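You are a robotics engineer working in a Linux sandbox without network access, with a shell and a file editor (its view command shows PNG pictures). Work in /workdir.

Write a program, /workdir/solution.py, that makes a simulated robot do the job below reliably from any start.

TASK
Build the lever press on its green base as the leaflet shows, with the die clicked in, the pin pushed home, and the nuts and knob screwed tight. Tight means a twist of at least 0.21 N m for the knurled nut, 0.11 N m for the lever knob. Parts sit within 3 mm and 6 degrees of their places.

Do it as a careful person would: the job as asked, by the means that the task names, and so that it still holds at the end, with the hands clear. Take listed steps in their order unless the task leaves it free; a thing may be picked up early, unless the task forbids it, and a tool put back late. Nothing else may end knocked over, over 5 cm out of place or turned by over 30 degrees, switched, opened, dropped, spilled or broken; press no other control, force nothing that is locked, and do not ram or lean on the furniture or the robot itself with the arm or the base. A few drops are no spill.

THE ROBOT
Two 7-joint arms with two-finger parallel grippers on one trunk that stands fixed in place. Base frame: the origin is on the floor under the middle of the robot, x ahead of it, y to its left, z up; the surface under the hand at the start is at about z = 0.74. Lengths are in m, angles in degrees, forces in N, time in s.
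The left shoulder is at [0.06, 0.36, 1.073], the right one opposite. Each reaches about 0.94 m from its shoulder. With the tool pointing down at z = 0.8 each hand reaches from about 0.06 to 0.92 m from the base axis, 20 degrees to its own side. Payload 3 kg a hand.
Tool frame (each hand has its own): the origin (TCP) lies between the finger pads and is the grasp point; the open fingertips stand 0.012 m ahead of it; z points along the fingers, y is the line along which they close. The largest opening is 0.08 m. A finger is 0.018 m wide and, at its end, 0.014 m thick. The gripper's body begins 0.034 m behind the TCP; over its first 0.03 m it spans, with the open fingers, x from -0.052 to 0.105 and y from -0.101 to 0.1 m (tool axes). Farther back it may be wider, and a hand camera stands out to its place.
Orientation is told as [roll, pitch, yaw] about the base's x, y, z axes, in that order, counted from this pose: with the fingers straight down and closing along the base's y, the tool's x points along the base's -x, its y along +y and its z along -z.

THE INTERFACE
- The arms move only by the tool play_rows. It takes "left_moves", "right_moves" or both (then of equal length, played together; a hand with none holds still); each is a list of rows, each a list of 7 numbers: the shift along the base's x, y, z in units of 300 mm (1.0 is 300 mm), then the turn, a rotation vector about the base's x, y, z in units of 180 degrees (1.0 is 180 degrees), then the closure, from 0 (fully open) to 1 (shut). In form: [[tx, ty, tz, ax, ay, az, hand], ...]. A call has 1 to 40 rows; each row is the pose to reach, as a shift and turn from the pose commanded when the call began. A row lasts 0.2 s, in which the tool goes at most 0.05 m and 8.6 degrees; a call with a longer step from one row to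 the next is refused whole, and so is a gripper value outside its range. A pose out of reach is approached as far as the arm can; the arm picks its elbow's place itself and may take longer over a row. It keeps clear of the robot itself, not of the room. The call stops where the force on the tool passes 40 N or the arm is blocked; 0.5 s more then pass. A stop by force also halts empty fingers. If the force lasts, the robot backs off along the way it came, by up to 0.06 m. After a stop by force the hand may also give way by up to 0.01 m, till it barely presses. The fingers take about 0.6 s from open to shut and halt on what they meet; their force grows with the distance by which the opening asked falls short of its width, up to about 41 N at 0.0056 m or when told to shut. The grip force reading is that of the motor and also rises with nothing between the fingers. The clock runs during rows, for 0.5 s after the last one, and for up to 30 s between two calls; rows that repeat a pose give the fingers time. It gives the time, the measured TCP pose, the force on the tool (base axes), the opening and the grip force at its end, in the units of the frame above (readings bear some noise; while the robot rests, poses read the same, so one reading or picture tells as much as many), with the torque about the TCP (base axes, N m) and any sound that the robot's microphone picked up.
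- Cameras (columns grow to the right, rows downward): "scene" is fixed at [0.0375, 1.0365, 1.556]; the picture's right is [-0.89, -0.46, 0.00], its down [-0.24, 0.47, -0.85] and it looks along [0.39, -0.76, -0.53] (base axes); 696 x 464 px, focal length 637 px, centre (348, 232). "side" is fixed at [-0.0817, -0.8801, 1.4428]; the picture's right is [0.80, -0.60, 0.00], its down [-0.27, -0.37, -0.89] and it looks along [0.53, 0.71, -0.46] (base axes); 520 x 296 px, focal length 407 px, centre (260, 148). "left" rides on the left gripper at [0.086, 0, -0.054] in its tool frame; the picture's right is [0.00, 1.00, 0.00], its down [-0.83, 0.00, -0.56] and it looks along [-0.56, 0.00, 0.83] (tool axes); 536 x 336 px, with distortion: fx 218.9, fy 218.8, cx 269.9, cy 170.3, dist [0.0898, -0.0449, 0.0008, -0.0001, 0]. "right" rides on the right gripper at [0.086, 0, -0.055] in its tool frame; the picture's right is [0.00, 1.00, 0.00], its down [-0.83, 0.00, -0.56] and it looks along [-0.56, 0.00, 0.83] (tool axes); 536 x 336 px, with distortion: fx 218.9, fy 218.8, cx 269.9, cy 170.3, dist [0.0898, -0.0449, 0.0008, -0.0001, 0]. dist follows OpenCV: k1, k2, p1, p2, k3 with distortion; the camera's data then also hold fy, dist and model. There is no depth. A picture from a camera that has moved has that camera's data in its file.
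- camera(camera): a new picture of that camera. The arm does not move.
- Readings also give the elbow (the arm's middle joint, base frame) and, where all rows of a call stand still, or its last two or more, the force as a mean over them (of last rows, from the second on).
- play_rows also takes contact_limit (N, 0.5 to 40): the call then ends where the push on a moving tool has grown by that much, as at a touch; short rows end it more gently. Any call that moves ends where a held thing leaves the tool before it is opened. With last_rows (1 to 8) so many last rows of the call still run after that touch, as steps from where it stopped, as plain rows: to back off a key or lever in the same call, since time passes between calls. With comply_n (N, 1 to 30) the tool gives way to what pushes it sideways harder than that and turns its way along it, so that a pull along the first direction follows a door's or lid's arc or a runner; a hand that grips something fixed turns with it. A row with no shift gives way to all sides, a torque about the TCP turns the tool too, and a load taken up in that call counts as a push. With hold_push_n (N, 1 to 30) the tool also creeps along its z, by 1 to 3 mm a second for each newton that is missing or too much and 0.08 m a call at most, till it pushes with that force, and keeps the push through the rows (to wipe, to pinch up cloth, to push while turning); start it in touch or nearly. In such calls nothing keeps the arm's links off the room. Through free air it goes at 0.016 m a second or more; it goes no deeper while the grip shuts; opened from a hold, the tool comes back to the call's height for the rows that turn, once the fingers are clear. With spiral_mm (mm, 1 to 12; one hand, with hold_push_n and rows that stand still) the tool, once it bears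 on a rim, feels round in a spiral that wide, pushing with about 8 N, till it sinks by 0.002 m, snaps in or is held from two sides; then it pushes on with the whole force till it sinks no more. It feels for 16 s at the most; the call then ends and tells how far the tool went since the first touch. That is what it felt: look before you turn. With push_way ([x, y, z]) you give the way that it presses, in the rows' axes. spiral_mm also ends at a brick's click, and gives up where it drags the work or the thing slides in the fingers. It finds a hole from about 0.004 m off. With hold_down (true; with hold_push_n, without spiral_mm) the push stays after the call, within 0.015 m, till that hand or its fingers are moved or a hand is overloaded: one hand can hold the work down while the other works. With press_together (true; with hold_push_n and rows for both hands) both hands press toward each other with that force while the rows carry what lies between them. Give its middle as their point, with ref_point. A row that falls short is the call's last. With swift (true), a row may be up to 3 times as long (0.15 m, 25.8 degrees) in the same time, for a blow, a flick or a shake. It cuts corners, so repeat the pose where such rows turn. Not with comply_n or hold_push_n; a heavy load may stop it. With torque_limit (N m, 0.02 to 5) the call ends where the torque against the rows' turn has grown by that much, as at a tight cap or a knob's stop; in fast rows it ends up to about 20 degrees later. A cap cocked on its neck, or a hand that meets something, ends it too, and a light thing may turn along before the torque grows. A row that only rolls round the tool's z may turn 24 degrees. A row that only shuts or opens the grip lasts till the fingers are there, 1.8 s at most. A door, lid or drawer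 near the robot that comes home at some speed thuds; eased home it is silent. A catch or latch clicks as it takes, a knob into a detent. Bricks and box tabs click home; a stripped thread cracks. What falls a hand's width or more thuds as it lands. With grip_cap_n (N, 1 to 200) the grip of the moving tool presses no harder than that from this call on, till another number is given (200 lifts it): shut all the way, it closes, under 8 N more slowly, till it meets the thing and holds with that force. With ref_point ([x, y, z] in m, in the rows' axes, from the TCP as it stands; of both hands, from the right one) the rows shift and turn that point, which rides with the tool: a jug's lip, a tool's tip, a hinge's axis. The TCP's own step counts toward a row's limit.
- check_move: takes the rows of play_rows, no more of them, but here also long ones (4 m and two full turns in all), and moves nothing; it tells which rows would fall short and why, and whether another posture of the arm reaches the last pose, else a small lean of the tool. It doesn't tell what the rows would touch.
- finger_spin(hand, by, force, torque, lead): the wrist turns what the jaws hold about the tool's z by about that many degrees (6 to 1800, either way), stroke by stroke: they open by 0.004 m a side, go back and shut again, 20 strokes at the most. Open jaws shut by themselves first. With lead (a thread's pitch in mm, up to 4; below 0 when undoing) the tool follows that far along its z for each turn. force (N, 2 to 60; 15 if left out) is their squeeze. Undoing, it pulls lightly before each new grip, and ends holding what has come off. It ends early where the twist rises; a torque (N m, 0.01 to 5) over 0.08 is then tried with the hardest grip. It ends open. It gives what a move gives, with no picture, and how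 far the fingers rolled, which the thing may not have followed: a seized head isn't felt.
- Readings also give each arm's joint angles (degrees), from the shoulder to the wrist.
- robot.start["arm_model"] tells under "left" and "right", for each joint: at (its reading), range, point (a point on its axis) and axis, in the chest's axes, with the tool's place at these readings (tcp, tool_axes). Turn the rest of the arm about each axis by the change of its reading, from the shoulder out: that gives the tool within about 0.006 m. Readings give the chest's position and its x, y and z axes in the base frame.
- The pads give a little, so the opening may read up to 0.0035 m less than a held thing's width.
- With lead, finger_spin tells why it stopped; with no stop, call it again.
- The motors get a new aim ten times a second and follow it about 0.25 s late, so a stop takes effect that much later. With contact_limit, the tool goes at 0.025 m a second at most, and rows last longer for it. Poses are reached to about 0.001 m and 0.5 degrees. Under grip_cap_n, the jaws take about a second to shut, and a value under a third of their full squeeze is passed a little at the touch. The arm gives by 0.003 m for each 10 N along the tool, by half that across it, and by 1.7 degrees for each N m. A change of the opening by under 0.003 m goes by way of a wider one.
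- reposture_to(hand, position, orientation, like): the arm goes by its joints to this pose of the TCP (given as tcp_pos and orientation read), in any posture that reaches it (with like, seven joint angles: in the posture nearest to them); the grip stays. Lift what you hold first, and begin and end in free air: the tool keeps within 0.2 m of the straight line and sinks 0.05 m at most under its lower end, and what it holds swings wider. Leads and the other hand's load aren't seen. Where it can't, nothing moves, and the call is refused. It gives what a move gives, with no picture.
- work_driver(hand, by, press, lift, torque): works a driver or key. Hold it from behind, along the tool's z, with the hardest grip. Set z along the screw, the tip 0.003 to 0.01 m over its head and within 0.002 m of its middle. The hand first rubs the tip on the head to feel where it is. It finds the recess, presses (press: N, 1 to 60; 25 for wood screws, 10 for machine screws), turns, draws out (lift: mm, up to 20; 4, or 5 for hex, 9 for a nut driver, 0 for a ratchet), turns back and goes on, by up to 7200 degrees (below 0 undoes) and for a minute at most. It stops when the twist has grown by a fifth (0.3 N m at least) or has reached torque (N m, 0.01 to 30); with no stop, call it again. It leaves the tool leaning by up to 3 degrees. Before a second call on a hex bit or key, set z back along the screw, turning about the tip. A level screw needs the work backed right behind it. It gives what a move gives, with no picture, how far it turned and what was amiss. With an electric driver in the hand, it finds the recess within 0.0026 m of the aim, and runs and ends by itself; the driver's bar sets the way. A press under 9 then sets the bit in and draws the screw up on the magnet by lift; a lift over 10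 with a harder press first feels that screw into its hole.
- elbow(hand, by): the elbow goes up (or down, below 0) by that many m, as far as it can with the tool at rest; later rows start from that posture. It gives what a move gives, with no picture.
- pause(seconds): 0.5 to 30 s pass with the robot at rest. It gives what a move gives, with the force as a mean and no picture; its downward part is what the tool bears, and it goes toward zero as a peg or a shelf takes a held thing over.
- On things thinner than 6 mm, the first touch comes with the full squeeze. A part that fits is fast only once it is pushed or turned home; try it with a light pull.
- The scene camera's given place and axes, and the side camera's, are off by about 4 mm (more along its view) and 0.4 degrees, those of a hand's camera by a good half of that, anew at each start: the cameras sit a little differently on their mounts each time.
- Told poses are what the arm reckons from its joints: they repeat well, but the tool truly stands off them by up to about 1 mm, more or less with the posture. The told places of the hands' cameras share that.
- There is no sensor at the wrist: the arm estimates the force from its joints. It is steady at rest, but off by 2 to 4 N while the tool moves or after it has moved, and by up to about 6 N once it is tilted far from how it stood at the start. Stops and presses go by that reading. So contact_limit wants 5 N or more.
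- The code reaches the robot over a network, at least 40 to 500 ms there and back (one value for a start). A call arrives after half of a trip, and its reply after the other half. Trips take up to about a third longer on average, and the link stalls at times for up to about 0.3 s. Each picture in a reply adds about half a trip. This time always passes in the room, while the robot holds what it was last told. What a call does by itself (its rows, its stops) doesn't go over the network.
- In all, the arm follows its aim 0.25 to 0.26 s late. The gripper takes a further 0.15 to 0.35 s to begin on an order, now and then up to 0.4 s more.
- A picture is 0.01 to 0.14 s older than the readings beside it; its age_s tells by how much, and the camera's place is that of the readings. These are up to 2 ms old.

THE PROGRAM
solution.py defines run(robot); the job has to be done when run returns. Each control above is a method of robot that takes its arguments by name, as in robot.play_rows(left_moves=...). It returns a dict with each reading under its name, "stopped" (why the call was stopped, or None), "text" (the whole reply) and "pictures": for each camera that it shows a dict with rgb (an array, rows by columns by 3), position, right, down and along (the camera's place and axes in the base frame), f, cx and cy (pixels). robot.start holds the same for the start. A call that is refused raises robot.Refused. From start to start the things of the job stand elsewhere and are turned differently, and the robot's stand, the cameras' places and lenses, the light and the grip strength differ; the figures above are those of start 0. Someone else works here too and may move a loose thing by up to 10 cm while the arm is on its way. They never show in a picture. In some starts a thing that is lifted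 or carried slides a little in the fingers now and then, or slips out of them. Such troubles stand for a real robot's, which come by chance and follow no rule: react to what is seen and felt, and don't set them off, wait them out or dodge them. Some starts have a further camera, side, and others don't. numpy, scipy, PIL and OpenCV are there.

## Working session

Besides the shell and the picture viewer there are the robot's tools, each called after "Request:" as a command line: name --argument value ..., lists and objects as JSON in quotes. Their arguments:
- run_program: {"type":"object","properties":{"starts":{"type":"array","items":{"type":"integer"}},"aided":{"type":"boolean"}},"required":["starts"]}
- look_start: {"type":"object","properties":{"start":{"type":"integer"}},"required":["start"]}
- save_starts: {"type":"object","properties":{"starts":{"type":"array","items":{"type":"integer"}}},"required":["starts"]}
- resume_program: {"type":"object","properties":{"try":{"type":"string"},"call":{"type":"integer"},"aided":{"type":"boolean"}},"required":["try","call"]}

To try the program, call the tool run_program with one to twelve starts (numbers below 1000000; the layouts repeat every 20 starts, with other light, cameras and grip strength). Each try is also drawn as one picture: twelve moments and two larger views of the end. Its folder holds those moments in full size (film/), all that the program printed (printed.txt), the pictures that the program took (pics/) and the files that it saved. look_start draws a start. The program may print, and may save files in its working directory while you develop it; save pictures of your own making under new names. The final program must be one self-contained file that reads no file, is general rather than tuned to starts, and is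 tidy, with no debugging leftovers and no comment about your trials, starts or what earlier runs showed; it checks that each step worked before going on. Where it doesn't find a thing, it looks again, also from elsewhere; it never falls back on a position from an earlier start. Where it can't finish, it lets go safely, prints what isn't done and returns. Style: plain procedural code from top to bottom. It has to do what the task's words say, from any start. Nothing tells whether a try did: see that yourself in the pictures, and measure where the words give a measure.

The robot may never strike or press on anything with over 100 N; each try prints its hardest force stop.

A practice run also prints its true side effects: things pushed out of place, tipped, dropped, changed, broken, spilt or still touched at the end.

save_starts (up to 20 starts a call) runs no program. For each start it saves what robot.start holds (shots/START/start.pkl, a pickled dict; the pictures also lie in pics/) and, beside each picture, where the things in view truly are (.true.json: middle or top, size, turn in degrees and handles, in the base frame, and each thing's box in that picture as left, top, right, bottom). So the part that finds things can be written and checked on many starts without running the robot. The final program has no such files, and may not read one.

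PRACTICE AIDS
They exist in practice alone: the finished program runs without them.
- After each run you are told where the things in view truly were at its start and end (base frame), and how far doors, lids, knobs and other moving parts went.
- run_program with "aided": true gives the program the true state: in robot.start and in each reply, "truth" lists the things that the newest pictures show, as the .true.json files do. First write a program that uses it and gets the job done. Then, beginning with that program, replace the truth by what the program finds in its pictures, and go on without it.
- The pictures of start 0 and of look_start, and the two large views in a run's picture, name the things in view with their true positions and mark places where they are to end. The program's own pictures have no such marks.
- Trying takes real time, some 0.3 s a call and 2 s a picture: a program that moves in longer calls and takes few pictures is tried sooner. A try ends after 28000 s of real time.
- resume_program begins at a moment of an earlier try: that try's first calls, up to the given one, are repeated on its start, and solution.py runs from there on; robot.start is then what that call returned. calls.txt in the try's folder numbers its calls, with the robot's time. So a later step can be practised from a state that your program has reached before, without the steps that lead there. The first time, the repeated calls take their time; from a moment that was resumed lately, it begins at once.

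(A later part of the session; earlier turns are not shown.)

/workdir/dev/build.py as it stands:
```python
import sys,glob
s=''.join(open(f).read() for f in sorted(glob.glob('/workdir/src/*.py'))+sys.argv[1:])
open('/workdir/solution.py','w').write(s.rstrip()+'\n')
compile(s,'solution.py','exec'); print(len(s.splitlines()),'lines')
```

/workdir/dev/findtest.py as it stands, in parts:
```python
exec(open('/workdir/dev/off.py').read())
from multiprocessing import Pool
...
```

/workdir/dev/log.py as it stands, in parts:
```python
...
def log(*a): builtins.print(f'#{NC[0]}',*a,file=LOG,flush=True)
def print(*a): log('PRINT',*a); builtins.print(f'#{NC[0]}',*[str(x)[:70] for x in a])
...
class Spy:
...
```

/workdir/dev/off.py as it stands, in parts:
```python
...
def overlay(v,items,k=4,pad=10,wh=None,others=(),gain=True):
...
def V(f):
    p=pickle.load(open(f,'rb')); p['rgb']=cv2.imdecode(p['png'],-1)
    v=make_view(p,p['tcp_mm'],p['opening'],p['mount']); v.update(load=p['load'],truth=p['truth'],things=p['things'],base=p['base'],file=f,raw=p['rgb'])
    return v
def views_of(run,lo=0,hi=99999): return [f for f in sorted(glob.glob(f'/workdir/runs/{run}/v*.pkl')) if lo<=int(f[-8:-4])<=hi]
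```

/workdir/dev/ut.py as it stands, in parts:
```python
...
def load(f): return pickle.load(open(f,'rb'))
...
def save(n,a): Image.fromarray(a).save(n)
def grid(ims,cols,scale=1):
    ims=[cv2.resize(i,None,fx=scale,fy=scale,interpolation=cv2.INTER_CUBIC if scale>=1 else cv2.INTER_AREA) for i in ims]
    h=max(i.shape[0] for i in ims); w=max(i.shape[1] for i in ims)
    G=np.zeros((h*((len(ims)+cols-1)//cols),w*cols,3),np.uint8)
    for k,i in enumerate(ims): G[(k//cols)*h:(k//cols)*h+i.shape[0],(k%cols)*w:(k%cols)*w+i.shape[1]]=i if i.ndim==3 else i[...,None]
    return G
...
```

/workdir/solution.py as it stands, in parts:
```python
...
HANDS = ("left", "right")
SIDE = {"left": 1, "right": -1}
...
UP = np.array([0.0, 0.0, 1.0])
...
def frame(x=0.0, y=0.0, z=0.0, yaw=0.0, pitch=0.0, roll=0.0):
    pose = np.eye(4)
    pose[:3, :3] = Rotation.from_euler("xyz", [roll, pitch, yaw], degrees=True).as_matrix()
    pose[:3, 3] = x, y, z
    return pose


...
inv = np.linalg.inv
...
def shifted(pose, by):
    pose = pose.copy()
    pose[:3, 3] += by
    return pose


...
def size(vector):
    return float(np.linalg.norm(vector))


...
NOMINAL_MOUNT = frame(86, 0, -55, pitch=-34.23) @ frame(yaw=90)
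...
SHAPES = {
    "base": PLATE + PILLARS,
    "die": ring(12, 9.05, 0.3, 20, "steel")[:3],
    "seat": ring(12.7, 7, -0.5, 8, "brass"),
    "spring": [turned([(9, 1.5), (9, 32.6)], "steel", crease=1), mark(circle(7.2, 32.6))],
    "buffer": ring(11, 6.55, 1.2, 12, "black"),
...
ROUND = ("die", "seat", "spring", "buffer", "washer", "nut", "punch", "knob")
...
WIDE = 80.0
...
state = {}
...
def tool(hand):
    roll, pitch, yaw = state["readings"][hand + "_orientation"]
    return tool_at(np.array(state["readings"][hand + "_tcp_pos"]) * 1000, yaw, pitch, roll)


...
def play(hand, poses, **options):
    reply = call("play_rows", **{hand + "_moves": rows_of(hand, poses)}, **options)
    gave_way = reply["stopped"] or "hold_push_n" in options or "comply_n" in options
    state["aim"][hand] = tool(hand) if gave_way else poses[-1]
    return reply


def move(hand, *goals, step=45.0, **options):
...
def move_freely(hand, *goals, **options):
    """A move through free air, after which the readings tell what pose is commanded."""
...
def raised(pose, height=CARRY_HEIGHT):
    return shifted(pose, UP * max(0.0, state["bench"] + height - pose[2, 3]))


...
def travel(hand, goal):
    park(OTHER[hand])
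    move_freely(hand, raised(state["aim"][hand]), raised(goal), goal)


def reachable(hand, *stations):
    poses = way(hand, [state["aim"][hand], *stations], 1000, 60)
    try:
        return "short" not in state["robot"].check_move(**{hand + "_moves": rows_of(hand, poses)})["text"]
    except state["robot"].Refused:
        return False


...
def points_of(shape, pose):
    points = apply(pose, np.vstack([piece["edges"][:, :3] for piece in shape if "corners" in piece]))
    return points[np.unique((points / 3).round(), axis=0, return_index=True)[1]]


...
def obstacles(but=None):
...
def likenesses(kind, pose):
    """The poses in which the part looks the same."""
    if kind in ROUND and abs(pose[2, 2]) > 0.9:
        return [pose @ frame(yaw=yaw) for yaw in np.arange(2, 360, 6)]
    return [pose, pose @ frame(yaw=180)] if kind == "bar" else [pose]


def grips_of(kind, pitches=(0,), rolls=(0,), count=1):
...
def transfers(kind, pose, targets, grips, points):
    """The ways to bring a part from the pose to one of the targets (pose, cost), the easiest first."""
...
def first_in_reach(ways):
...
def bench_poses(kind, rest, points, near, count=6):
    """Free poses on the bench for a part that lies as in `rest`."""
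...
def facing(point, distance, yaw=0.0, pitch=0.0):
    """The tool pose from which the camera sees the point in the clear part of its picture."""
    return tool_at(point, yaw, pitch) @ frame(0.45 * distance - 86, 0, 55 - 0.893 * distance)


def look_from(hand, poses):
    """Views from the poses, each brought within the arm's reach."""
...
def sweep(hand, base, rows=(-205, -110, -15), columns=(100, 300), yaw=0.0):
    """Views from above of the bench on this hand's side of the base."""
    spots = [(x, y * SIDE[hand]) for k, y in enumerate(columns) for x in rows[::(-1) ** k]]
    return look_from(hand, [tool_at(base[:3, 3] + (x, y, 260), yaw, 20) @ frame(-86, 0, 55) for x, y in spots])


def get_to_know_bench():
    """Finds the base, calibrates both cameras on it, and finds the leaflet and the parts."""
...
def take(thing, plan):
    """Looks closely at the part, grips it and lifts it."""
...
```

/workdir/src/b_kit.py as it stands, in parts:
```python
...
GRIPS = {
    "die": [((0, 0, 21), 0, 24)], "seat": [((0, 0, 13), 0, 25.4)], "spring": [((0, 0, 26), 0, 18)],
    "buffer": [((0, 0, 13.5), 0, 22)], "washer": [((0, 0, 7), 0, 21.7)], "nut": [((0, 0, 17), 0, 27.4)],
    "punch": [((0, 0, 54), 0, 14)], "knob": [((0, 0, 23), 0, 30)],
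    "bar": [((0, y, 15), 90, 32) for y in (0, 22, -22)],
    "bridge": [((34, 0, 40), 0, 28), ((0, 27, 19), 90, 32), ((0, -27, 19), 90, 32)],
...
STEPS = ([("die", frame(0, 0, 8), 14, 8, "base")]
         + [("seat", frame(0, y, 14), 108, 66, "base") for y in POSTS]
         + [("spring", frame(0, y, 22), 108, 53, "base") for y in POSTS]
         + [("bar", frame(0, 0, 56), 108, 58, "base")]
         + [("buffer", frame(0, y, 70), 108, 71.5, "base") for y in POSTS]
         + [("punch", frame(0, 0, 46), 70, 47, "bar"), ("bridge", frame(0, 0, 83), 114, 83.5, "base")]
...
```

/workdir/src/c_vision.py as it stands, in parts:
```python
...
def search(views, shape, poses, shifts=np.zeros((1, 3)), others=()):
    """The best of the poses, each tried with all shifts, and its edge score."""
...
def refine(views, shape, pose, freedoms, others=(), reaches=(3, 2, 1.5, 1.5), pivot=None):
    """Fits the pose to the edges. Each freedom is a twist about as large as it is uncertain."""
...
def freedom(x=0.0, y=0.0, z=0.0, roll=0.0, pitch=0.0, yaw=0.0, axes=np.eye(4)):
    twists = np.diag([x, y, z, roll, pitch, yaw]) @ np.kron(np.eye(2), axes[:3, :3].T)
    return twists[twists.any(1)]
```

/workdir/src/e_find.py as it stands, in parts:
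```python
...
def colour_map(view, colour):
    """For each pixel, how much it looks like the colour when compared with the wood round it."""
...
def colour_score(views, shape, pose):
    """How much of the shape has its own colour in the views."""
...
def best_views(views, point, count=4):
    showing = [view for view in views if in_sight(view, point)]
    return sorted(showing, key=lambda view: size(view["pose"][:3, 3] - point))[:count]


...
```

```bash
cd /workdir; for s in 22 27 29 32 38; do echo == $s; grep -E -B1 "SLID|left the tool|held thin|heard: th" runs/018_start$s/log.txt | cut -c1-330 | grep -v PRINT; done
```

```text
== 22
#107   took [ 0.3  0.  -0.2  0.   0.   0. ] w 24.8 [[-108.0, 38.0, 4.0, 113.0, 0], [-107.0, 188.0, 4.0, 150.0, 1]]
#108   play l 10 {} t 148.3 [-106.5  188.5   45.3] [0.1, -0.1, -40.1] F [0.7, -0.9, 0.5] Mz 0.02 w 0.0 30.7 stopped in row 1 (left hand): the held thing left the tool; the commanded pose is now the measured o
--
#273   held buffer [-0.2 -0.   0.1  0.2  0.1] score 0.34 w 20.9 true-believed(tool) [(array([-0.6,  0.1,  0.1]), 0)]
#275   SLID buffer [-9.2 -0.3 -0.9 41.4 -0.1] score 0.39 w 20.9 true-believed(tool) [(array([4. , 0.1, 3.1]), 0)]
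#279   SLID buffer [-2.8 -0.2  3.7 42.7  0. ] score 0.50 w 20.9 true-believed(tool) [(array([ 4. , -0.1, -3.1]), 41)]
== 27
#247   held buffer [-0.1  0.   0.1 -0.1 -0. ] score 0.35 w 21.1 true-believed(tool) [(array([-0.5,  0.1,  0.3]), 0)]
#249   SLID buffer [-10.3  -0.    0.3  36.3  -0. ] score 0.44 w 21.1 true-believed(tool) [(array([6.4, 0.3, 1.2]), 0)]
== 29
#199   took [ 0.3  0.  -0.2  0.   0.1  0. ] w 31.8 [[-122.0, 309.0, 8.0, 21.0, 0]]
#202   SLID bar [ 0.  -0.1  2.4  0.2  0. ] score 0.53 w 31.8 true-believed(tool) [(array([ 0.2, -0.1,  0.1]), 0)]
--
#243   took [ 0.   0.  -0.3  0.   0.2  0. ] w 21.0 [[-38.0, 205.0, 7.0, 53.0, 0], [-117.0, 206.0, 7.0, -27.0, 0]]
#244   play l 10 {} t 451.7 [-38.  205.2  47.2] [0.3, -0.3, -39.8] F [-0.2, 0.8, 0.5] Mz -0.11 w 0.0 27.9 stopped in row 1 (left hand): the held thing left the tool; the commanded pose is now the measured o
--
#334   took [0.1 0.  0.1 0.  0.1 0. ] w 28.0 [[-14.0, -169.0, 26.0, 164.0, 0]]
#335   play r 19 {} t 603.5 [  -6.5 -141.7  205.2] [0.3, -0.3, 99.5] F [1.4, 1.3, -1.4] Mz 0.23 w 0.0 22.0 stopped in row 8 (right hand): the held thing left the tool; the commanded pose is now the measured 
== 32
#621   held knob [-0.5 -0.2  0.6 -0.5 -0.3] score 0.57 w 28.8 true-believed(tool) []
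#623   SLID knob [-0.7 -0.2  0.8 -0.2 -0.3] score 0.57 w 28.8 true-believed(tool) []
== 38
#126   took [-0.   0.  -0.1  0.   0.3  0. ] w 25.2 [[-83.0, -52.0, 4.0, -38.0, 0], [-145.0, 111.0, 4.0, 152.0, 0]]
#127   play l 10 {} t 170.8 [-144.8  110.2   45.7] [0.0, 0.0, -40.0] F [-0.4, -1.6, 0.4] Mz 0.18 w 0.0 15.2 stopped in row 1 (left hand): the held thing left the tool; the commanded pose is now the measured o
--
#240   took [-0.   0.  -0.4  0.  -0.1  0. ] w 32.0 [[35.0, 164.0, 8.0, -28.0, 0]]
#243   SLID bar [-0.1 -0.   2.5 -0.1 -0.1] score 0.56 w 32.0 true-believed(tool) [(array([ 0. ,  0.2, -0.2]), 1)]
#246   play l 14 {} t 388.0 [-22.1 107.6 206. ] [0.1, 0.0, -57.4] F [0.2, 0.3, -0.2] Mz -0.07 w 0.0 16.6 stopped in row 7 (left hand): the held thing left the tool; the commanded pose is now the measured o
```

```bash
cd /workdir && cat > dev/drop.py <<'EOF'


def run(robot):
    robot=Spy(robot)
    state.update(robot=robot, readings=dict(robot.start), bench=740.0, things=[], stands=[], blocked=[],
                 jaws=dict.fromkeys(HANDS, WIDE), mount=dict.fromkeys(HANDS, NOMINAL_MOUNT))
    state["aim"] = {hand: tool(hand) for hand in HANDS}
    get_to_know_bench()
    B=state['base'][:3,3]; mode={(645,90):'high',(595,40):'low',(595,140):'tilt',(645,-10):'onto'}[tuple((np.round(B[:2]/5)*5).astype(int))]
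    rng=np.random.default_rng(1)
    for thing in list(state['things'][1:]):
      try:
        kind=thing['kind']; pts=obstacles(thing)
        near=thing['pose'][:3,3]*0.6+0.4*(B+(-100,0,0))
        tg=[(l,0) for p in bench_poses(kind,np.eye(4),pts,near,2) for l in likenesses(kind,p)[::3 if kind in ROUND else 1]]
        plan=first_in_reach(transfers(kind,thing['pose'],tg,grips_of(kind),pts))
        if not plan: continue
        take(thing,plan); h=plan['hand']
        goal=plan['target']@plan['grip']['square']
        if mode=='onto':
            o=[t for t in state['things'] if t is not thing and t['kind'] in('base','bar','lever','seat','nut','bridge','die')]
            o=min(o,key=lambda t:size(t['pose'][:3,3]-near)-60*(t['kind']=='base'))
            q=points_of(SHAPES[o['kind']],o['pose']); goal[:2,3]=q[rng.integers(len(q))][:2]
        H={'high':185,'low':18,'tilt':100,'onto':125}[mode]
        goal=shifted(goal,UP*H)
        if mode=='tilt':
            g2=goal@(frame(pitch=rng.choice([-65,50])) if kind in ROUND+('bridge',) else frame(roll=60*SIDE[h]))
            for g in (g2,goal@inv(inv(goal)@g2)):
                if reachable(h,raised(state['aim'][h]),raised(g),g): goal=g; break
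        d=np.array([0,SIDE[h],0.])*{'high':45,'low':12,'tilt':10,'onto':10}[mode]
        travel(h,shifted(goal,2*d))
        state['jaws'][h]=plan['grip']['width']+4
        play(h,[shifted(goal,d*(1-k)) for k in range(4)])
        state.pop('load'); state['aim'][h]=tool(h)
        move_freely(h,raised(state['aim'][h]))
        look_from(h,[facing(np.r_[goal[:2,3],B[2]],300,-20*SIDE[h],10)])
        T=sorted([x for x in TR['now'] if x['name'].endswith(kind)],key=lambda x:size(np.array(x['centre'][:2])*1000-goal[:2,3]))
        log('DROP',mode,kind,[((np.array(x['centre'])*1000-np.r_[goal[:2,3],B[2]]).round(),x['tilt'],x['foot_top_z']) for x in T[:1]])
        thing['pose']=shifted(plan['target'],np.r_[np.array(T[0]['centre'][:2])*1000-plan['target'][:2,3],0]) if T else plan['target']
        if T and kind not in ROUND: thing['pose']=frame(*thing['pose'][:3,3],T[0]['yaw']+90)
      except Mishap as m:
        log('mishap',m); state.pop('load',None)
        for h in HANDS: state['jaws'][h]=50; move(h,raised(state['aim'][h]))
    log('MESS')
    for h in HANDS: sweep(h,state['base'])
    log('CLOSE')
    for thing in sorted(state['things'][1:],key=lambda t:t['pose'][1,3]):
        p=np.r_[thing['pose'][:2,3],B[2]+12]; h='left' if p[1]>0 else 'right'
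        try:
            n=NC[0]; look_from(h,[facing(p,190,y-20*SIDE[h],pi) for y,pi in((0,22),(0,-15),(-70,-5),(70,-5))]); log('VIEWS',thing['kind'],n,NC[0],p)
        except Mishap as m: log(m)
EOF
cp solution.py /tmp/keep.py; python dev/build.py dev/log.py dev/drop.py; python - <<'EOF'
import pickle,glob
p=pickle.load(open(sorted(glob.glob('/workdir/runs/018_start29/v*.pkl'))[-1],'rb'))
print([t for t in p['truth'] if 'bridge' in t['name'] or 'lever' in t['name']])
EOF
```

```text
1382 lines
[{'name': 'press bridge', 'centre': [0.71, -0.227, 0.783], 'size': [0.132, 0.062, 0.049], 'yaw': 120.0, 'tilt': 138, 'foot_top_z': [0.744, 0.822]}, {'name': 'press lever', 'centre': [0.695, -0.353, 0.75], 'size': [0.028, 0.162, 0.02], 'yaw': 101.0, 'tilt': 0, 'foot_top_z': [0.74, 0.76]}]
```

Request:
run_program --starts '[40,41,53,55]' --aided true

```text
start 40: the program ran to its end; ended at 916 s after 584 calls; force stops 0; side effects: press punch was dropped, not set down; press nut was dropped, not set down; press slide was dropped, not set down; press nut was dropped, not set down; press lever was dropped, not set down; picture: runs/019_start40/film.png
truly, at the start (base frame, m): spring seat middle [0.776, 0.101, 0.744], turned -143.0 degrees; return spring middle [0.511, 0.308, 0.757], turned 117.0 degrees; rubber buffer middle [0.734, -0.003, 0.746], turned -145.0 degrees; thick washer middle [0.475, -0.102, 0.76], turned -79.0 degrees; spring seat middle [0.53, 0.254, 0.744], turned -9.0 degrees; return spring middle [0.725, 0.373, 0.757], turned 179.0 degrees; rubber buffer middle [0.681, 0.397, 0.746], turned -180.0 degrees; thick washer middle [0.484, -0.151, 0.76], turned -79.0 degrees; slide bar middle [0.617, 0.288, 0.747], turned -89.0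 degrees; punch middle [0.455, 0.135, 0.78], turned -103.0 degrees; press bridge middle [0.61, -0.068, 0.765], turned -13.0 degrees; press lever middle [0.66, -0.229, 0.75], turned -97.0 degrees; pivot pin middle [0.474, 0.045, 0.747], turned -114.0 degrees; nest die middle [0.698, 0.278, 0.75], turned -127.0 degrees; knurled nut middle [0.542, -0.203, 0.748], turned 175.0 degrees; knurled nut middle [0.55, 0.102, 0.748], turned 131.0 degrees
truly, at the end (base frame, m): spring seat middle [0.754, 0.162, 0.744], turned -155.0 degrees; return spring middle [0.564, 0.344, 0.757], turned 116.0 degrees; rubber buffer middle [0.732, -0.032, 0.746], turned -162.0 degrees; thick washer middle [0.528, 0.016, 0.742], turned -49.0 degrees; spring seat middle [0.493, 0.236, 0.744], turned -33.0 degrees; return spring middle [0.623, 0.331, 0.757], turned 172.0 degrees; rubber buffer middle [0.589, 0.423, 0.746], turned 175.0 degrees; thick washer middle [0.6, -0.077, 0.756], turned -88.0 degrees; slide bar middle [0.622, 0.234, 0.747], turned -30.0 degrees; punch middle [0.554, 0.128, 0.747], turned 154.0 degrees; press bridge middle [0.61, -0.068, 0.765], turned -13.0 degrees; press lever middle [0.61, -0.202, 0.75], turned -119.0 degrees; pivot pin middle [0.495, 0.01, 0.747], turned 137.0 degrees; nest die middle [0.684, 0.291, 0.75], turned -127.0 degrees; knurled nut middle [0.588, -0.163, 0.748], turned 127.0 degrees; knurled nut middle [0.546, 0.158, 0.748], turned -65.0 degrees
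#86 heard: thud
#101 heard: thud
#117 heard: thud
#133 heard: thud
#148 heard: thud
#164 heard: thud
#180 heard: thud
#196 heard: thud
#212 heard: thud
#228 heard: thud
#244 heard: thud
#260 heard: thud
#275 heard: thud
#291 heard: thud
#306 heard: thud
#321 heard: thud

start 41: the program ran to its end; ended at 782 s after 596 calls; force stops 0; side effects: none; picture: runs/019_start41/film.png
truly, at the start (base frame, m): spring seat middle [0.473, 0.119, 0.744], turned -130.0 degrees; return spring middle [0.366, 0.157, 0.757], turned -108.0 degrees; rubber buffer middle [0.458, 0.03, 0.746], turned -56.0 degrees; thick washer middle [0.395, -0.07, 0.76], turned -64.0 degrees; spring seat middle [0.643, 0.161, 0.744], turned -162.0 degrees; return spring middle [0.715, 0.142, 0.757], turned 129.0 degrees; rubber buffer middle [0.576, 0.349, 0.746], turned 78.0 degrees; thick washer middle [0.417, -0.115, 0.76], turned -64.0 degrees; slide bar middle [0.679, 0.286, 0.747], turned 14.0 degrees; punch middle [0.518, 0.213, 0.78], turned -73.0 degrees; press bridge middle [0.687, -0.176, 0.765], turned -176.0 degrees; press lever middle [0.557, -0.299, 0.75], turned -87.0 degrees; pivot pin middle [0.409, 0.093, 0.747], turned -111.0 degrees; nest die middle [0.422, 0.267, 0.75], turned 154.0 degrees; knurled nut middle [0.679, -0.071, 0.748], turned -161.0 degrees; knurled nut middle [0.39, -0.267, 0.748], turned 7.0 degrees
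truly, at the end (base frame, m): spring seat middle [0.476, 0.098, 0.744], turned -130.0 degrees; return spring middle [0.415, 0.159, 0.757], turned -122.0 degrees; rubber buffer middle [0.43, 0.021, 0.746], turned -50.0 degrees; thick washer middle [0.369, 0.001, 0.742], turned -70.0 degrees; spring seat middle [0.669, 0.209, 0.744], turned -126.0 degrees; return spring middle [0.698, 0.09, 0.749], turned 158.0 degrees; rubber buffer middle [0.597, 0.249, 0.746], turned 73.0 degrees; thick washer middle [0.489, -0.028, 0.742], turned -76.0 degrees; slide bar middle [0.693, 0.288, 0.747], turned -30.0 degrees; punch middle [0.512, 0.128, 0.747], turned -3.0 degrees; press bridge middle [0.642, -0.174, 0.765], turned 108.0 degrees; press lever middle [0.491, -0.153, 0.75], turned -155.0 degrees; pivot pin middle [0.416, 0.08, 0.747], turned 150.0 degrees; nest die middle [0.418, 0.234, 0.75], turned 142.0 degrees; knurled nut middle [0.573, -0.117, 0.748], turned -125.0 degrees; knurled nut middle [0.441, -0.2, 0.748], turned 2.0 degrees

start 53: the program ran to its end; ended at 921 s after 562 calls; force stops 0; side effects: none; picture: runs/019_start53/film.png
truly, at the start (base frame, m): spring seat middle [0.754, 0.178, 0.744], turned 102.0 degrees; return spring middle [0.748, 0.42, 0.757], turned -173.0 degrees; rubber buffer middle [0.507, 0.221, 0.746], turned -147.0 degrees; thick washer middle [0.563, -0.049, 0.76], turned -114.0 degrees; spring seat middle [0.697, 0.133, 0.744], turned -85.0 degrees; return spring middle [0.461, 0.353, 0.757], turned 138.0 degrees; rubber buffer middle [0.697, 0.247, 0.746], turned -126.0 degrees; thick washer middle [0.543, -0.095, 0.76], turned -114.0 degrees; slide bar middle [0.515, 0.428, 0.747], turned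 17.0 degrees; punch middle [0.39, 0.109, 0.78], turned -69.0 degrees; press bridge middle [0.714, 0.008, 0.765], turned -176.0 degrees; press lever middle [0.686, -0.179, 0.75], turned -50.0 degrees; pivot pin middle [0.473, 0.147, 0.747], turned -89.0 degrees; nest die middle [0.38, 0.431, 0.75], turned 113.0 degrees; knurled nut middle [0.417, 0.256, 0.748], turned -82.0 degrees; knurled nut middle [0.387, 0.053, 0.748], turned 0.0 degrees
truly, at the end (base frame, m): spring seat middle [0.755, 0.169, 0.744], turned 93.0 degrees; return spring middle [0.628, 0.432, 0.749], turned 45.0 degrees; rubber buffer middle [0.453, 0.146, 0.75], turned -9.0 degrees; thick washer middle [0.518, 0.084, 0.742], turned -174.0 degrees; spring seat middle [0.783, 0.2, 0.752], turned 57.0 degrees; return spring middle [0.432, 0.344, 0.757], turned 110.0 degrees; rubber buffer middle [0.787, 0.326, 0.746], turned 79.0 degrees; thick washer middle [0.6, 0.017, 0.742], turned -157.0 degrees; slide bar middle [0.508, 0.28, 0.747], turned -37.0 degrees; punch middle [0.373, 0.22, 0.747], turned 43.0 degrees; press bridge middle [0.764, 0.094, 0.771], turned 136.0 degrees; press lever middle [0.659, -0.11, 0.751], turned -161.0 degrees; pivot pin middle [0.475, 0.145, 0.747], turned -100.0 degrees; nest die middle [0.41, 0.407, 0.752], turned -49.0 degrees; knurled nut middle [0.452, 0.176, 0.748], turned 146.0 degrees; knurled nut middle [0.393, 0.143, 0.753], turned -74.0 degrees
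#105 heard: thud
#123 heard: thud
#140 heard: thud
#208 heard: thud
#225 heard: thud
#241 heard: thud
#275 heard: thud
#296 heard: thud
#312 heard: thud

start 55: the program ran to its end; ended at 651 s after 502 calls; force stops 0; side effects: none; picture: runs/019_start55/film.png
truly, at the start (base frame, m): spring seat middle [0.755, 0.128, 0.744], turned 33.0 degrees; return spring middle [0.527, -0.158, 0.757], turned 48.0 degrees; rubber buffer middle [0.672, 0.171, 0.746], turned 33.0 degrees; thick washer middle [0.575, -0.207, 0.76], turned -82.0 degrees; spring seat middle [0.506, -0.203, 0.744], turned -4.0 degrees; return spring middle [0.593, 0.233, 0.757], turned -9.0 degrees; rubber buffer middle [0.776, 0.269, 0.746], turned 10.0 degrees; thick washer middle [0.581, -0.256, 0.76], turned -82.0 degrees; slide bar middle [0.503, 0.196, 0.747], turned 86.0 degrees; punch middle [0.567, 0.09, 0.78], turned -119.0 degrees; press bridge middle [0.697, -0.205, 0.765], turned 131.0 degrees; press lever middle [0.702, -0.334, 0.75], turned 71.0 degrees; pivot pin middle [0.468, -0.058, 0.747], turned -51.0 degrees; nest die middle [0.564, 0.31, 0.75], turned -118.0 degrees; knurled nut middle [0.468, -0.294, 0.748], turned 128.0 degrees; knurled nut middle [0.546, -0.081, 0.748], turned -65.0 degrees
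truly, at the end (base frame, m): spring seat middle [0.755, 0.128, 0.744], turned 33.0 degrees; return spring middle [0.515, -0.05, 0.757], turned 42.0 degrees; rubber buffer middle [0.781, 0.039, 0.746], turned 3.0 degrees; thick washer middle [0.578, -0.082, 0.756], turned 138.0 degrees; spring seat middle [0.506, -0.203, 0.744], turned -4.0 degrees; return spring middle [0.592, 0.246, 0.757], turned -1.0 degrees; rubber buffer middle [0.755, 0.106, 0.75], turned 2.0 degrees; thick washer middle [0.491, -0.2, 0.748], turned -58.0 degrees; slide bar middle [0.555, -0.057, 0.747], turned 119.0 degrees; punch middle [0.627, 0.014, 0.761], turned 28.0 degrees; press bridge middle [0.744, -0.005, 0.765], turned 124.0 degrees; press lever middle [0.612, 0.076, 0.766], turned 95.0 degrees; pivot pin middle [0.468, -0.058, 0.747], turned -51.0 degrees; nest die middle [0.603, 0.227, 0.752], turned 107.0 degrees; knurled nut middle [0.533, -0.082, 0.764], turned 141.0 degrees; knurled nut middle [0.537, -0.086, 0.748], turned -56.0 degrees
#103 heard: thud
#119 heard: thud
#135 heard: thud
#171 heard: thud
#201 heard: thud
#217 heard: thud
#239 heard: thud
#270 heard: thud
```

```bash
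cd /workdir; for s in 40 41 53 55; do grep -E "DROP|mishap|MESS|CLOSE" runs/019_start$s/log.txt | sed -e 's/array//; s/DROP//; s/  */ /g' | cut -c1-90 | paste - - ; done
```

```text
#90 high bar [(([-1., -5., 8.]), 0, [0.74, 0.754])]	#105 high buffer [(([ 2., 88., 7.]), 180, [0.74, 0.752])]
#121 high buffer [(([1., 5., 7.]), 0, [0.74, 0.752])]	#137 high washer [(([ 1., 17., 3.]), 0, [0.74, 0.745])]
#152 high die [(([ 1., 4., 11.]), 0, [0.74, 0.76])]	#168 high washer [(([ 1., 80., 17.]), 0, [0.754, 0.759])]
#184 high seat [(([-1., 7., 5.]), 0, [0.74, 0.748])]	#200 high knob []
#216 high nut [(([-0., 42., 9.]), 0, [0.74, 0.756])]	#232 high nut [(([ 2., -67., 23.]), 0, [0.754, 0.77])]
#248 high seat [(([ 2., -3., 5.]), 0, [0.74, 0.748])]	#264 high lever [(([-11., -51., 11.]), 0, [0.74, 0.76])]
#279 high pin [(([ 29., -36., 8.]), 90, [0.737, 0.757])]	#295 high punch [(([15., -3., 8.]), 90, [0.738, 0.756])]
#310 high spring [(([ 1., 9., 18.]), 0, [0.74, 0.774])]	#325 high spring [(([-0., 8., 18.]), 0, [0.74, 0.774])]
#325 MESS	#362 CLOSE
#90 low bar [(([ 0., 10., 8.]), 0, [0.74, 0.754])]	#105 low buffer [(([0., 7., 7.]), 0, [0.74, 0.752])]
#120 low buffer [(([1., 7., 7.]), 0, [0.74, 0.752])]	#136 low knob []
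#152 low seat [(([ 0., 15., 5.]), 0, [0.74, 0.748])]	#168 low nut [(([ 0., -11., 9.]), 0, [0.74, 0.756])]
#183 low nut [(([ 0., -10., 9.]), 0, [0.74, 0.756])]	#199 low seat [(([-1., 12., 5.]), 0, [0.74, 0.748])]
#214 low die [(([ 1., 16., 11.]), 0, [0.74, 0.76])]	#230 low washer [(([ 0., -18., 3.]), 0, [0.74, 0.745])]
#245 low bridge [(([ 3., 21., 26.]), 0, [0.74, 0.789])]	#260 low washer [(([ 0., -13., 3.]), 0, [0.74, 0.745])]
#275 low lever [(([-4., -0., 11.]), 0, [0.74, 0.76])]	#290 low pin [(([24., -4., 8.]), 90, [0.737, 0.757])]
#306 low punch [(([ -1., -18., 8.]), 90, [0.74, 0.754])]	#321 low spring [(([-7., -8., 10.]), 90, [0.736, 0.761])]
#337 low spring [(([-2., 13., 18.]), 0, [0.74, 0.774])]	#337 MESS
#374 CLOSE	
#92 tilt bar [(([ -64., -120., 8.]), 0, [0.74, 0.754])]	#109 tilt buffer [(([ 41., -26., 11.]), 90, [0.737, 0.764])]
#127 tilt buffer [(([107., 58., 7.]), 180, [0.74, 0.752])]	#144 tilt knob []
#162 tilt seat [(([ 51., -63., 5.]), 0, [0.74, 0.748])]	#179 tilt washer [(([ 39., -65., 21.]), 0, [0.758, 0.763])]
#195 tilt washer [(([-6., 68., 3.]), 0, [0.74, 0.745])]	#212 tilt bridge [(([ 77., 144., 32.]), 90, [0.74, 0.802])]
#229 tilt die [(([ 6., 19., 13.]), 90, [0.736, 0.768])]	#245 tilt nut [(([ 12., -56., 9.]), 180, [0.74, 0.756])]
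#262 tilt lever [(([-32., 24., 12.]), 90, [0.732, 0.769])]	#279 tilt nut [(([ 13., -53., 14.]), 90, [0.736, 0.771])]
#282 mishap the spring is not where it was seen	#300 tilt punch [(([-19., 12., 8.]), 90, [0.738, 0.756])]
#316 tilt spring [(([-52., 92., 10.]), 90, [0.74, 0.758])]	#316 MESS
#353 CLOSE	
#91 onto bar [(([-90., 7., 8.]), 180, [0.74, 0.754])]	#107 onto buffer [(([ -1., -10., 11.]), 90, [0.74, 0.761])]
#123 onto knob []	#139 onto buffer [(([66., 35., 11.]), 90, [0.737, 0.764])]
#155 onto washer [(([-2., 4., 9.]), 36, [0.737, 0.759])]	#158 mishap the seat is not where it was seen
#175 onto nut [(([-0., -7., 25.]), 0, [0.756, 0.772])]	#190 onto washer [(([22., 7., 17.]), 180, [0.754, 0.759])]
#205 onto bridge [(([52., 10., 26.]), 0, [0.74, 0.789])]	#221 onto die [(([-36., 190., 13.]), 90, [0.739, 0.765])]
#226 mishap the nut is not where it was seen	#243 onto punch [(([-16., 78., 22.]), 90, [0.751, 0.771])]
#259 onto lever [(([-48., 7., 27.]), 13, [0.739, 0.793])]	#274 onto spring [(([-13., 20., 18.]), 0, [0.74, 0.774])]
#280 mishap the spring is not where it was seen	#282 MESS
#319 CLOSE	
```

```bash
cd /workdir && cat > /tmp/a.py <<'EOF'
exec(open('/workdir/dev/off.py').read())
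ims=[]
for run in ('019_start53','019_start55','018_start29'):
    fs=views_of(run,{'53':316,'55':282,'29':336}[run[-2:]])
    P=[pickle.load(open(f,'rb')) for f in fs]
    items={}
    for p in P:
        for t in p['truth']:
            if t['tilt']>5 and not t['name'].endswith('pin') and 'barrel' not in t['name'] and t['centre'][1]>-0.4: items[(t['name'],tuple(np.round(t['centre'][:2],1)))]=t
    vs=[V(f) for f in fs]
    for (n,_),t in items.items():
        c=np.array(t['centre'])*1000
        ok=[v for v in vs if any(x['name']==n and size(np.array(x['centre'])*1000-c)<3 for x in v['truth'])]
        b=best_views(ok,c,1)
        if not b: continue
        big=n.split()[-1] in('bar','lever','bridge')
        im=overlay(b[0],[(c[None],None)],k=1 if big else 3,wh=(240,240) if big else (80,80))
        cv2.putText(im,f"{run[-2:]} {n.split()[-1]} {t['tilt']}",(2,14),0,0.5,(255,255,255),1); ims.append(im)
save('v/a.png',grid(ims,5,1))
EOF
python /tmp/a.py
```

```text
(no output)
```

View /workdir/v/a.png

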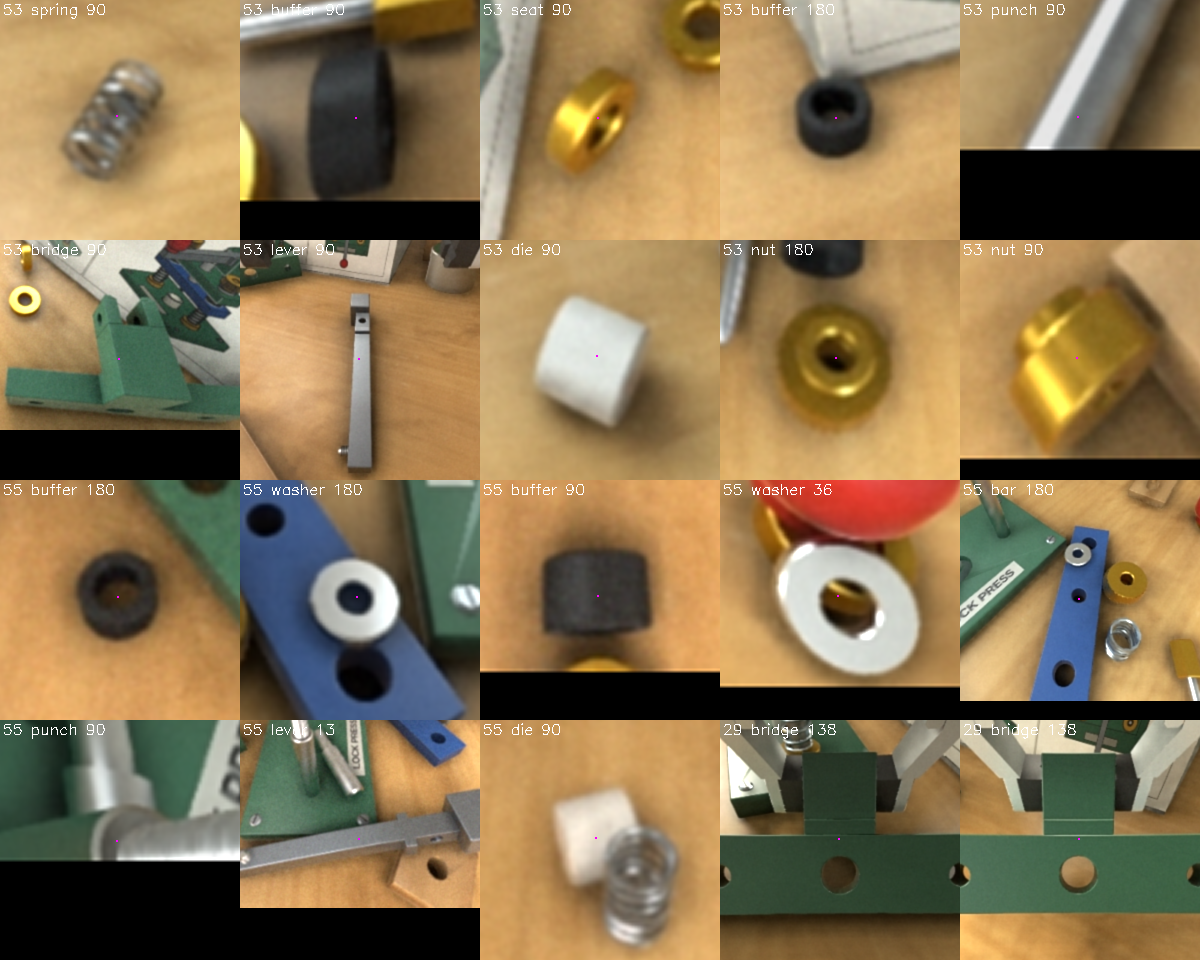

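```bash
cd /workdir
grep -E "check|PLAN pin|PRINT" runs/018_start31/log.txt | tail -14 | cut -c1-220; echo; grep -E "check|PLAN nut|PRINT" runs/018_start39/log.txt | sed -n '1,6p' | cut -c1-220; grep -c check runs/018_start39/log.txt; echo; grep -h RELAY runs/018*/log.txt | cut -c1-140
cat > /tmp/a.py <<'EOF'
exec(open('/workdir/dev/off.py').read())
import re
ims=[]
for run in ('019_start53','019_start55','019_start40','019_start41'):
    for l in open(f'runs/{run}/log.txt'):
        m=re.search(r'VIEWS (\w+) (\d+) (\d+) \[(.*)\]',l)
        if m and (m[1]=='knob' or m[1]=='die' and run[-2]=='5'):
            p=np.array(m[4].split(),float)
            vs=[V(f) for f in views_of(run,int(m[2])+1,int(m[3]))]
            for v in (vs+vs)[:4]:
                if m[1]=='knob':
                    c=cv2.GaussianBlur(colour_map(v,'red'),(0,0),9); q=np.array(cv2.minMaxLoc(c)[3]); lo=q-33
                    im=cv2.warpAffine(v['raw'],np.array([[3,0,-3*lo[0]],[0,3,-3*lo[1]]],float),(198,198),flags=cv2.INTER_CUBIC)[::-1,::-1]
                else: im=overlay(v,[(p[None],None)],k=3,wh=(66,66))
                ims.append(np.ascontiguousarray(im))
save('v/a.png',grid(ims,8,0.8))
EOF
python /tmp/a.py
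```

```text
#517 check  6, 7, 8, 9 (row 5: joint 2, 7 at its end (1 is at the shoulder); short by 0.019 m and 77.0 degrees; another posture of the arm reaches the last pose)
#518 check hort: row 8, 9 (row 8: joint 7 at its end (1 is at the shoulder); short by 0.019 m and 48.0 degrees; another posture of the arm reaches the last pose)
#557 PLAN pin left final cost 5.7 pick [-156.3 -123.8   13.  -102.2  180. ] put [ 35.2 -36.  127.2 -90.  168. ] 0.8 s
#568 PRINT Trying again: the left hand fell short of its goal
#577 PLAN pin left final cost 4.9 pick [-153.3  214.6   13.   -30.   180. ] put [ 35.2 -36.  127.2 -90.  168. ] 0.6 s
#588 PRINT Trying again: the left hand fell short of its goal
#597 PLAN pin left final cost 4.9 pick [-153.3  214.6   13.   -30.   180. ] put [ 35.2 -36.  127.2 -90.  168. ] 0.6 s
#608 PRINT Trying again: the left hand fell short of its goal
#617 PLAN pin left final cost 4.9 pick [-153.3  214.6   13.   -30.   180. ] put [ 35.2 -36.  127.2 -90.  168. ] 0.5 s
#628 PRINT Trying again: the left hand fell short of its goal
#637 PLAN pin left final cost 4.9 pick [-153.3  214.6   13.   -30.   180. ] put [ 35.2 -36.  127.2 -90.  168. ] 0.5 s
#741 PRINT The press is built.

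#359 PLAN nut left final cost 1.7 pick [-101.  -275.7   17.   -58.   180. ] put [ -0.1  48.  126.  -39.9 180. ] 3.0 s
#434 PRINT Trying again: no hand can get at the nut
#448 PRINT Trying again: no hand can get at the nut
#462 PRINT Trying again: no hand can get at the nut
#476 PRINT Trying again: no hand can get at the nut
#490 PRINT Trying again: no hand can get at the nut
0

#350 PLAN bridge right RELAY cost 2.7 pick [   5.3 -116.4   40.    74.2  180. ] put [  22.3 -211.7   40.    30.   180. ] 4.4 s
#367 PLAN bridge right RELAY cost 1.0 pick [  22.3 -211.7   40.    30.   180. ] put [  22.3 -211.7   40.    30.   180. ] 7.0 s
#384 PLAN bridge right RELAY cost 1.0 pick [  22.3 -211.7   40.    30.   180. ] put [  22.3 -211.7   40.    30.   180. ] 7.1 s
#401 PLAN bridge right RELAY cost 1.0 pick [  22.3 -211.7   40.    30.   180. ] put [  22.3 -211.7   40.    30.   180. ] 6.6 s
#278 PLAN bridge right RELAY cost 1.3 pick [  58.5 -265.2   40.    67.1  180. ] put [-167.     1.6   40.    90.   180. ] 7.1 s
#520 PLAN lever right RELAY cost 3.9 pick [-126.1 -333.    13.5   -5.8  180. ] put [-179.    23.6   13.5   90.   180. ] 12.9 s
#165 PLAN spring left RELAY cost 7.7 pick [119.9  45.7  26.  -28.  174. ] put [-197.3  173.8   26.   -28.   174. ] 5.3 s
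#202 PLAN bar left RELAY cost 4.7 pick [163.  294.5  15.   11.1 174. ] put [-41.3 281.8  15.  -30.  174. ] 10.8 s
#310 PLAN bridge right RELAY cost 8.1 pick [  77.1 -122.    40.   136.5  174. ] put [-142.3  -35.7   40.  -120.   174. ] 6.0 s
#569 PLAN pin right RELAY cost 9.5 pick [-108.3  -95.9   13.9   87.9  174. ] put [-208.3   52.1   13.   120.   174. ] 2.3 s
#187 PLAN bar left RELAY cost 8.1 pick [-69.2 287.5  15.   15.1 168. ] put [ 60.2 254.   15.  -30.  168. ] 5.0 s
#262 PLAN bar left RELAY cost 17.6 pick [-128.1   76.4   15.   -36.2  174. ] put [-60.4 208.2  15.  -30.  174. ] 7.7 s
#273 PLAN bar right RELAY cost 15.7 pick [-129.    76.    15.1  142.8  180. ] put [-184.3  180.2   15.   120.   180. ] 9.2 s
#275 PLAN bridge right RELAY cost 4.0 pick [  36.1 -206.4   40.    89.6  180. ] put [-123.7  -34.9   40.    -0.   180. ] 5.0 s
```

View /workdir/v/a.png

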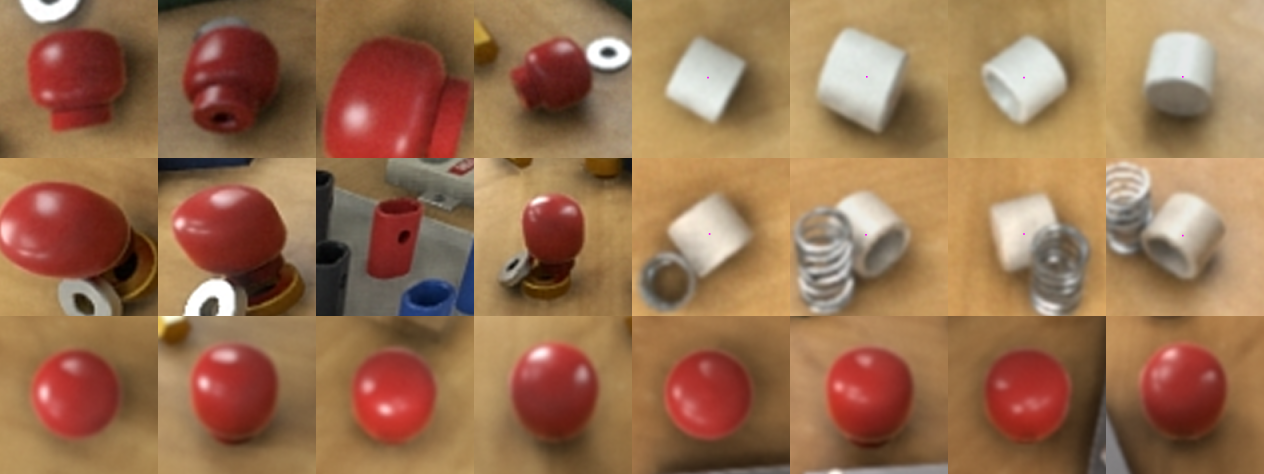

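```bash
cd /workdir && cat > /tmp/a.py <<'EOF'
exec(open('/workdir/dev/off.py').read())
import re,collections
runs=[os.path.basename(r) for r in sorted(glob.glob('runs/01[78]_*')) if os.path.exists(r+'/log.txt')]
for run in runs:
    seen=[]; out=[]
    for f in views_of(run):
        p=pickle.load(open(f,'rb')); n=int(f[-8:-4])
        for t in p['truth'] or []:
            c=np.array(t['centre'])*1000
            if c[2]<785 and c[1]>-450 and not any(a==t['name'] and size(b-c)<20 for a,b in seen):
                seen.append((t['name'],c))
                if n>12 and (p['base'] is None or np.abs(c-p['base'][:3,3])[0]>3): out.append((n,t['name'].split()[-1]))
    print(run,out, 'snap' in open(f'runs/{run}/log.txt').read(), sorted(set(re.findall(r' w [\d.]+ (\d\d)\.\d',open(f'runs/{run}/log.txt').read())))[-3:])
R=collections.defaultdict(list)
for run in runs:
    ns=[int(m) for m in re.findall(r'#(\d+)\s+CHECK',open(f'runs/{run}/log.txt').read())]
    for k,n in enumerate(ns):
        v=V(views_of(run,0,n)[-1]); base=v['base']
        for j,tag in ((k,'in'),(k+1,'out')):
            if j>=len(STEPS): continue
            kind=STEPS[j][0]; place=base@STEPS[j][1]; shape=SHAPES[kind]
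            others=[(SHAPES['base'],base)]+[(SHAPES[s[0]],base@s[1]) for s in STEPS[:j]]
            twists = freedom(0.3, 0.3, 0.5) if kind in ROUND else freedom(0.5, 0.5, 0.5, pitch=3 * (kind == "bridge"), yaw=0.5)
            pose = search([v], shape, [place @ frame(pitch=lean) for lean in ((0, 3, 6) if kind in("bridge","washer") else (0,))], others=others)[0]
            pose,s=refine([v],shape,pose,twists,others)
            R[kind,tag].append((s,colour_score([v],shape,pose)))
for kind in GRIPS:
    print(kind,*[f"{tag}: edge {np.min(R[kind,tag],0)[0]:.2f}..{np.max(R[kind,tag],0)[0]:.2f} col {np.min(R[kind,tag],0)[1]:.2f}..{np.max(R[kind,tag],0)[1]:.2f} |" for tag in('in','out')])
EOF
python /tmp/a.py
```

```text
017_start0 [(103, 'seat'), (206, 'spring'), (440, 'washer'), (447, 'washer'), (659, 'pin'), (666, 'pin')] True ['40', '41']
017_start1 [] True ['35', '36']
018_start22 [(279, 'buffer')] True ['30', '39', '40']
018_start24 [] False []
018_start25 [] False []
018_start27 [] True ['38', '39']
018_start28 [] False []
018_start29 [(206, 'bar'), (214, 'bar'), (341, 'bridge'), (360, 'bridge'), (369, 'bridge')] True ['27', '36', '37']
018_start31 [(296, 'bridge'), (530, 'lever'), (538, 'lever'), (572, 'pin'), (579, 'pin')] True ['23', '24']
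018_start32 [(182, 'spring'), (212, 'bar'), (219, 'bar'), (329, 'bridge'), (579, 'pin'), (587, 'pin')] True ['29', '30']
018_start34 [] False []
018_start36 [(197, 'bar'), (204, 'bar')] True ['19', '20']
018_start38 [(103, 'seat'), (252, 'bar')] True ['16', '20', '21']
018_start39 [(293, 'bridge')] True ['35', '36']Traceback (most recent call last):
  File "/tmp/a.py", line 28, in <module>
    print(kind,*[f"{tag}: edge {np.min(R[kind,tag],0)[0]:.2f}..{np.max(R[kind,tag],0)[0]:.2f} col {np.min(R[kind,tag],0)[1]:.2f}..{np.max(R[kind,tag],0)[1]:.2f} |" for tag in('in','out')])
                                ~~~~~~^^^^^^^^^^^^^^^
    return _wrapreduction(a, np.minimum, 'min', axis, None, out,
                          keepdims=keepdims, initial=initial, where=where)
    return ufunc.reduce(obj, axis, dtype, out, **passkwargs)
           ~~~~~~~~~~~~^^^^^^^^^^^^^^^^^^^^^^^^^^^^^^^^^^^^^
ValueError: zero-size array to reduction operation minimum which has no identity
```

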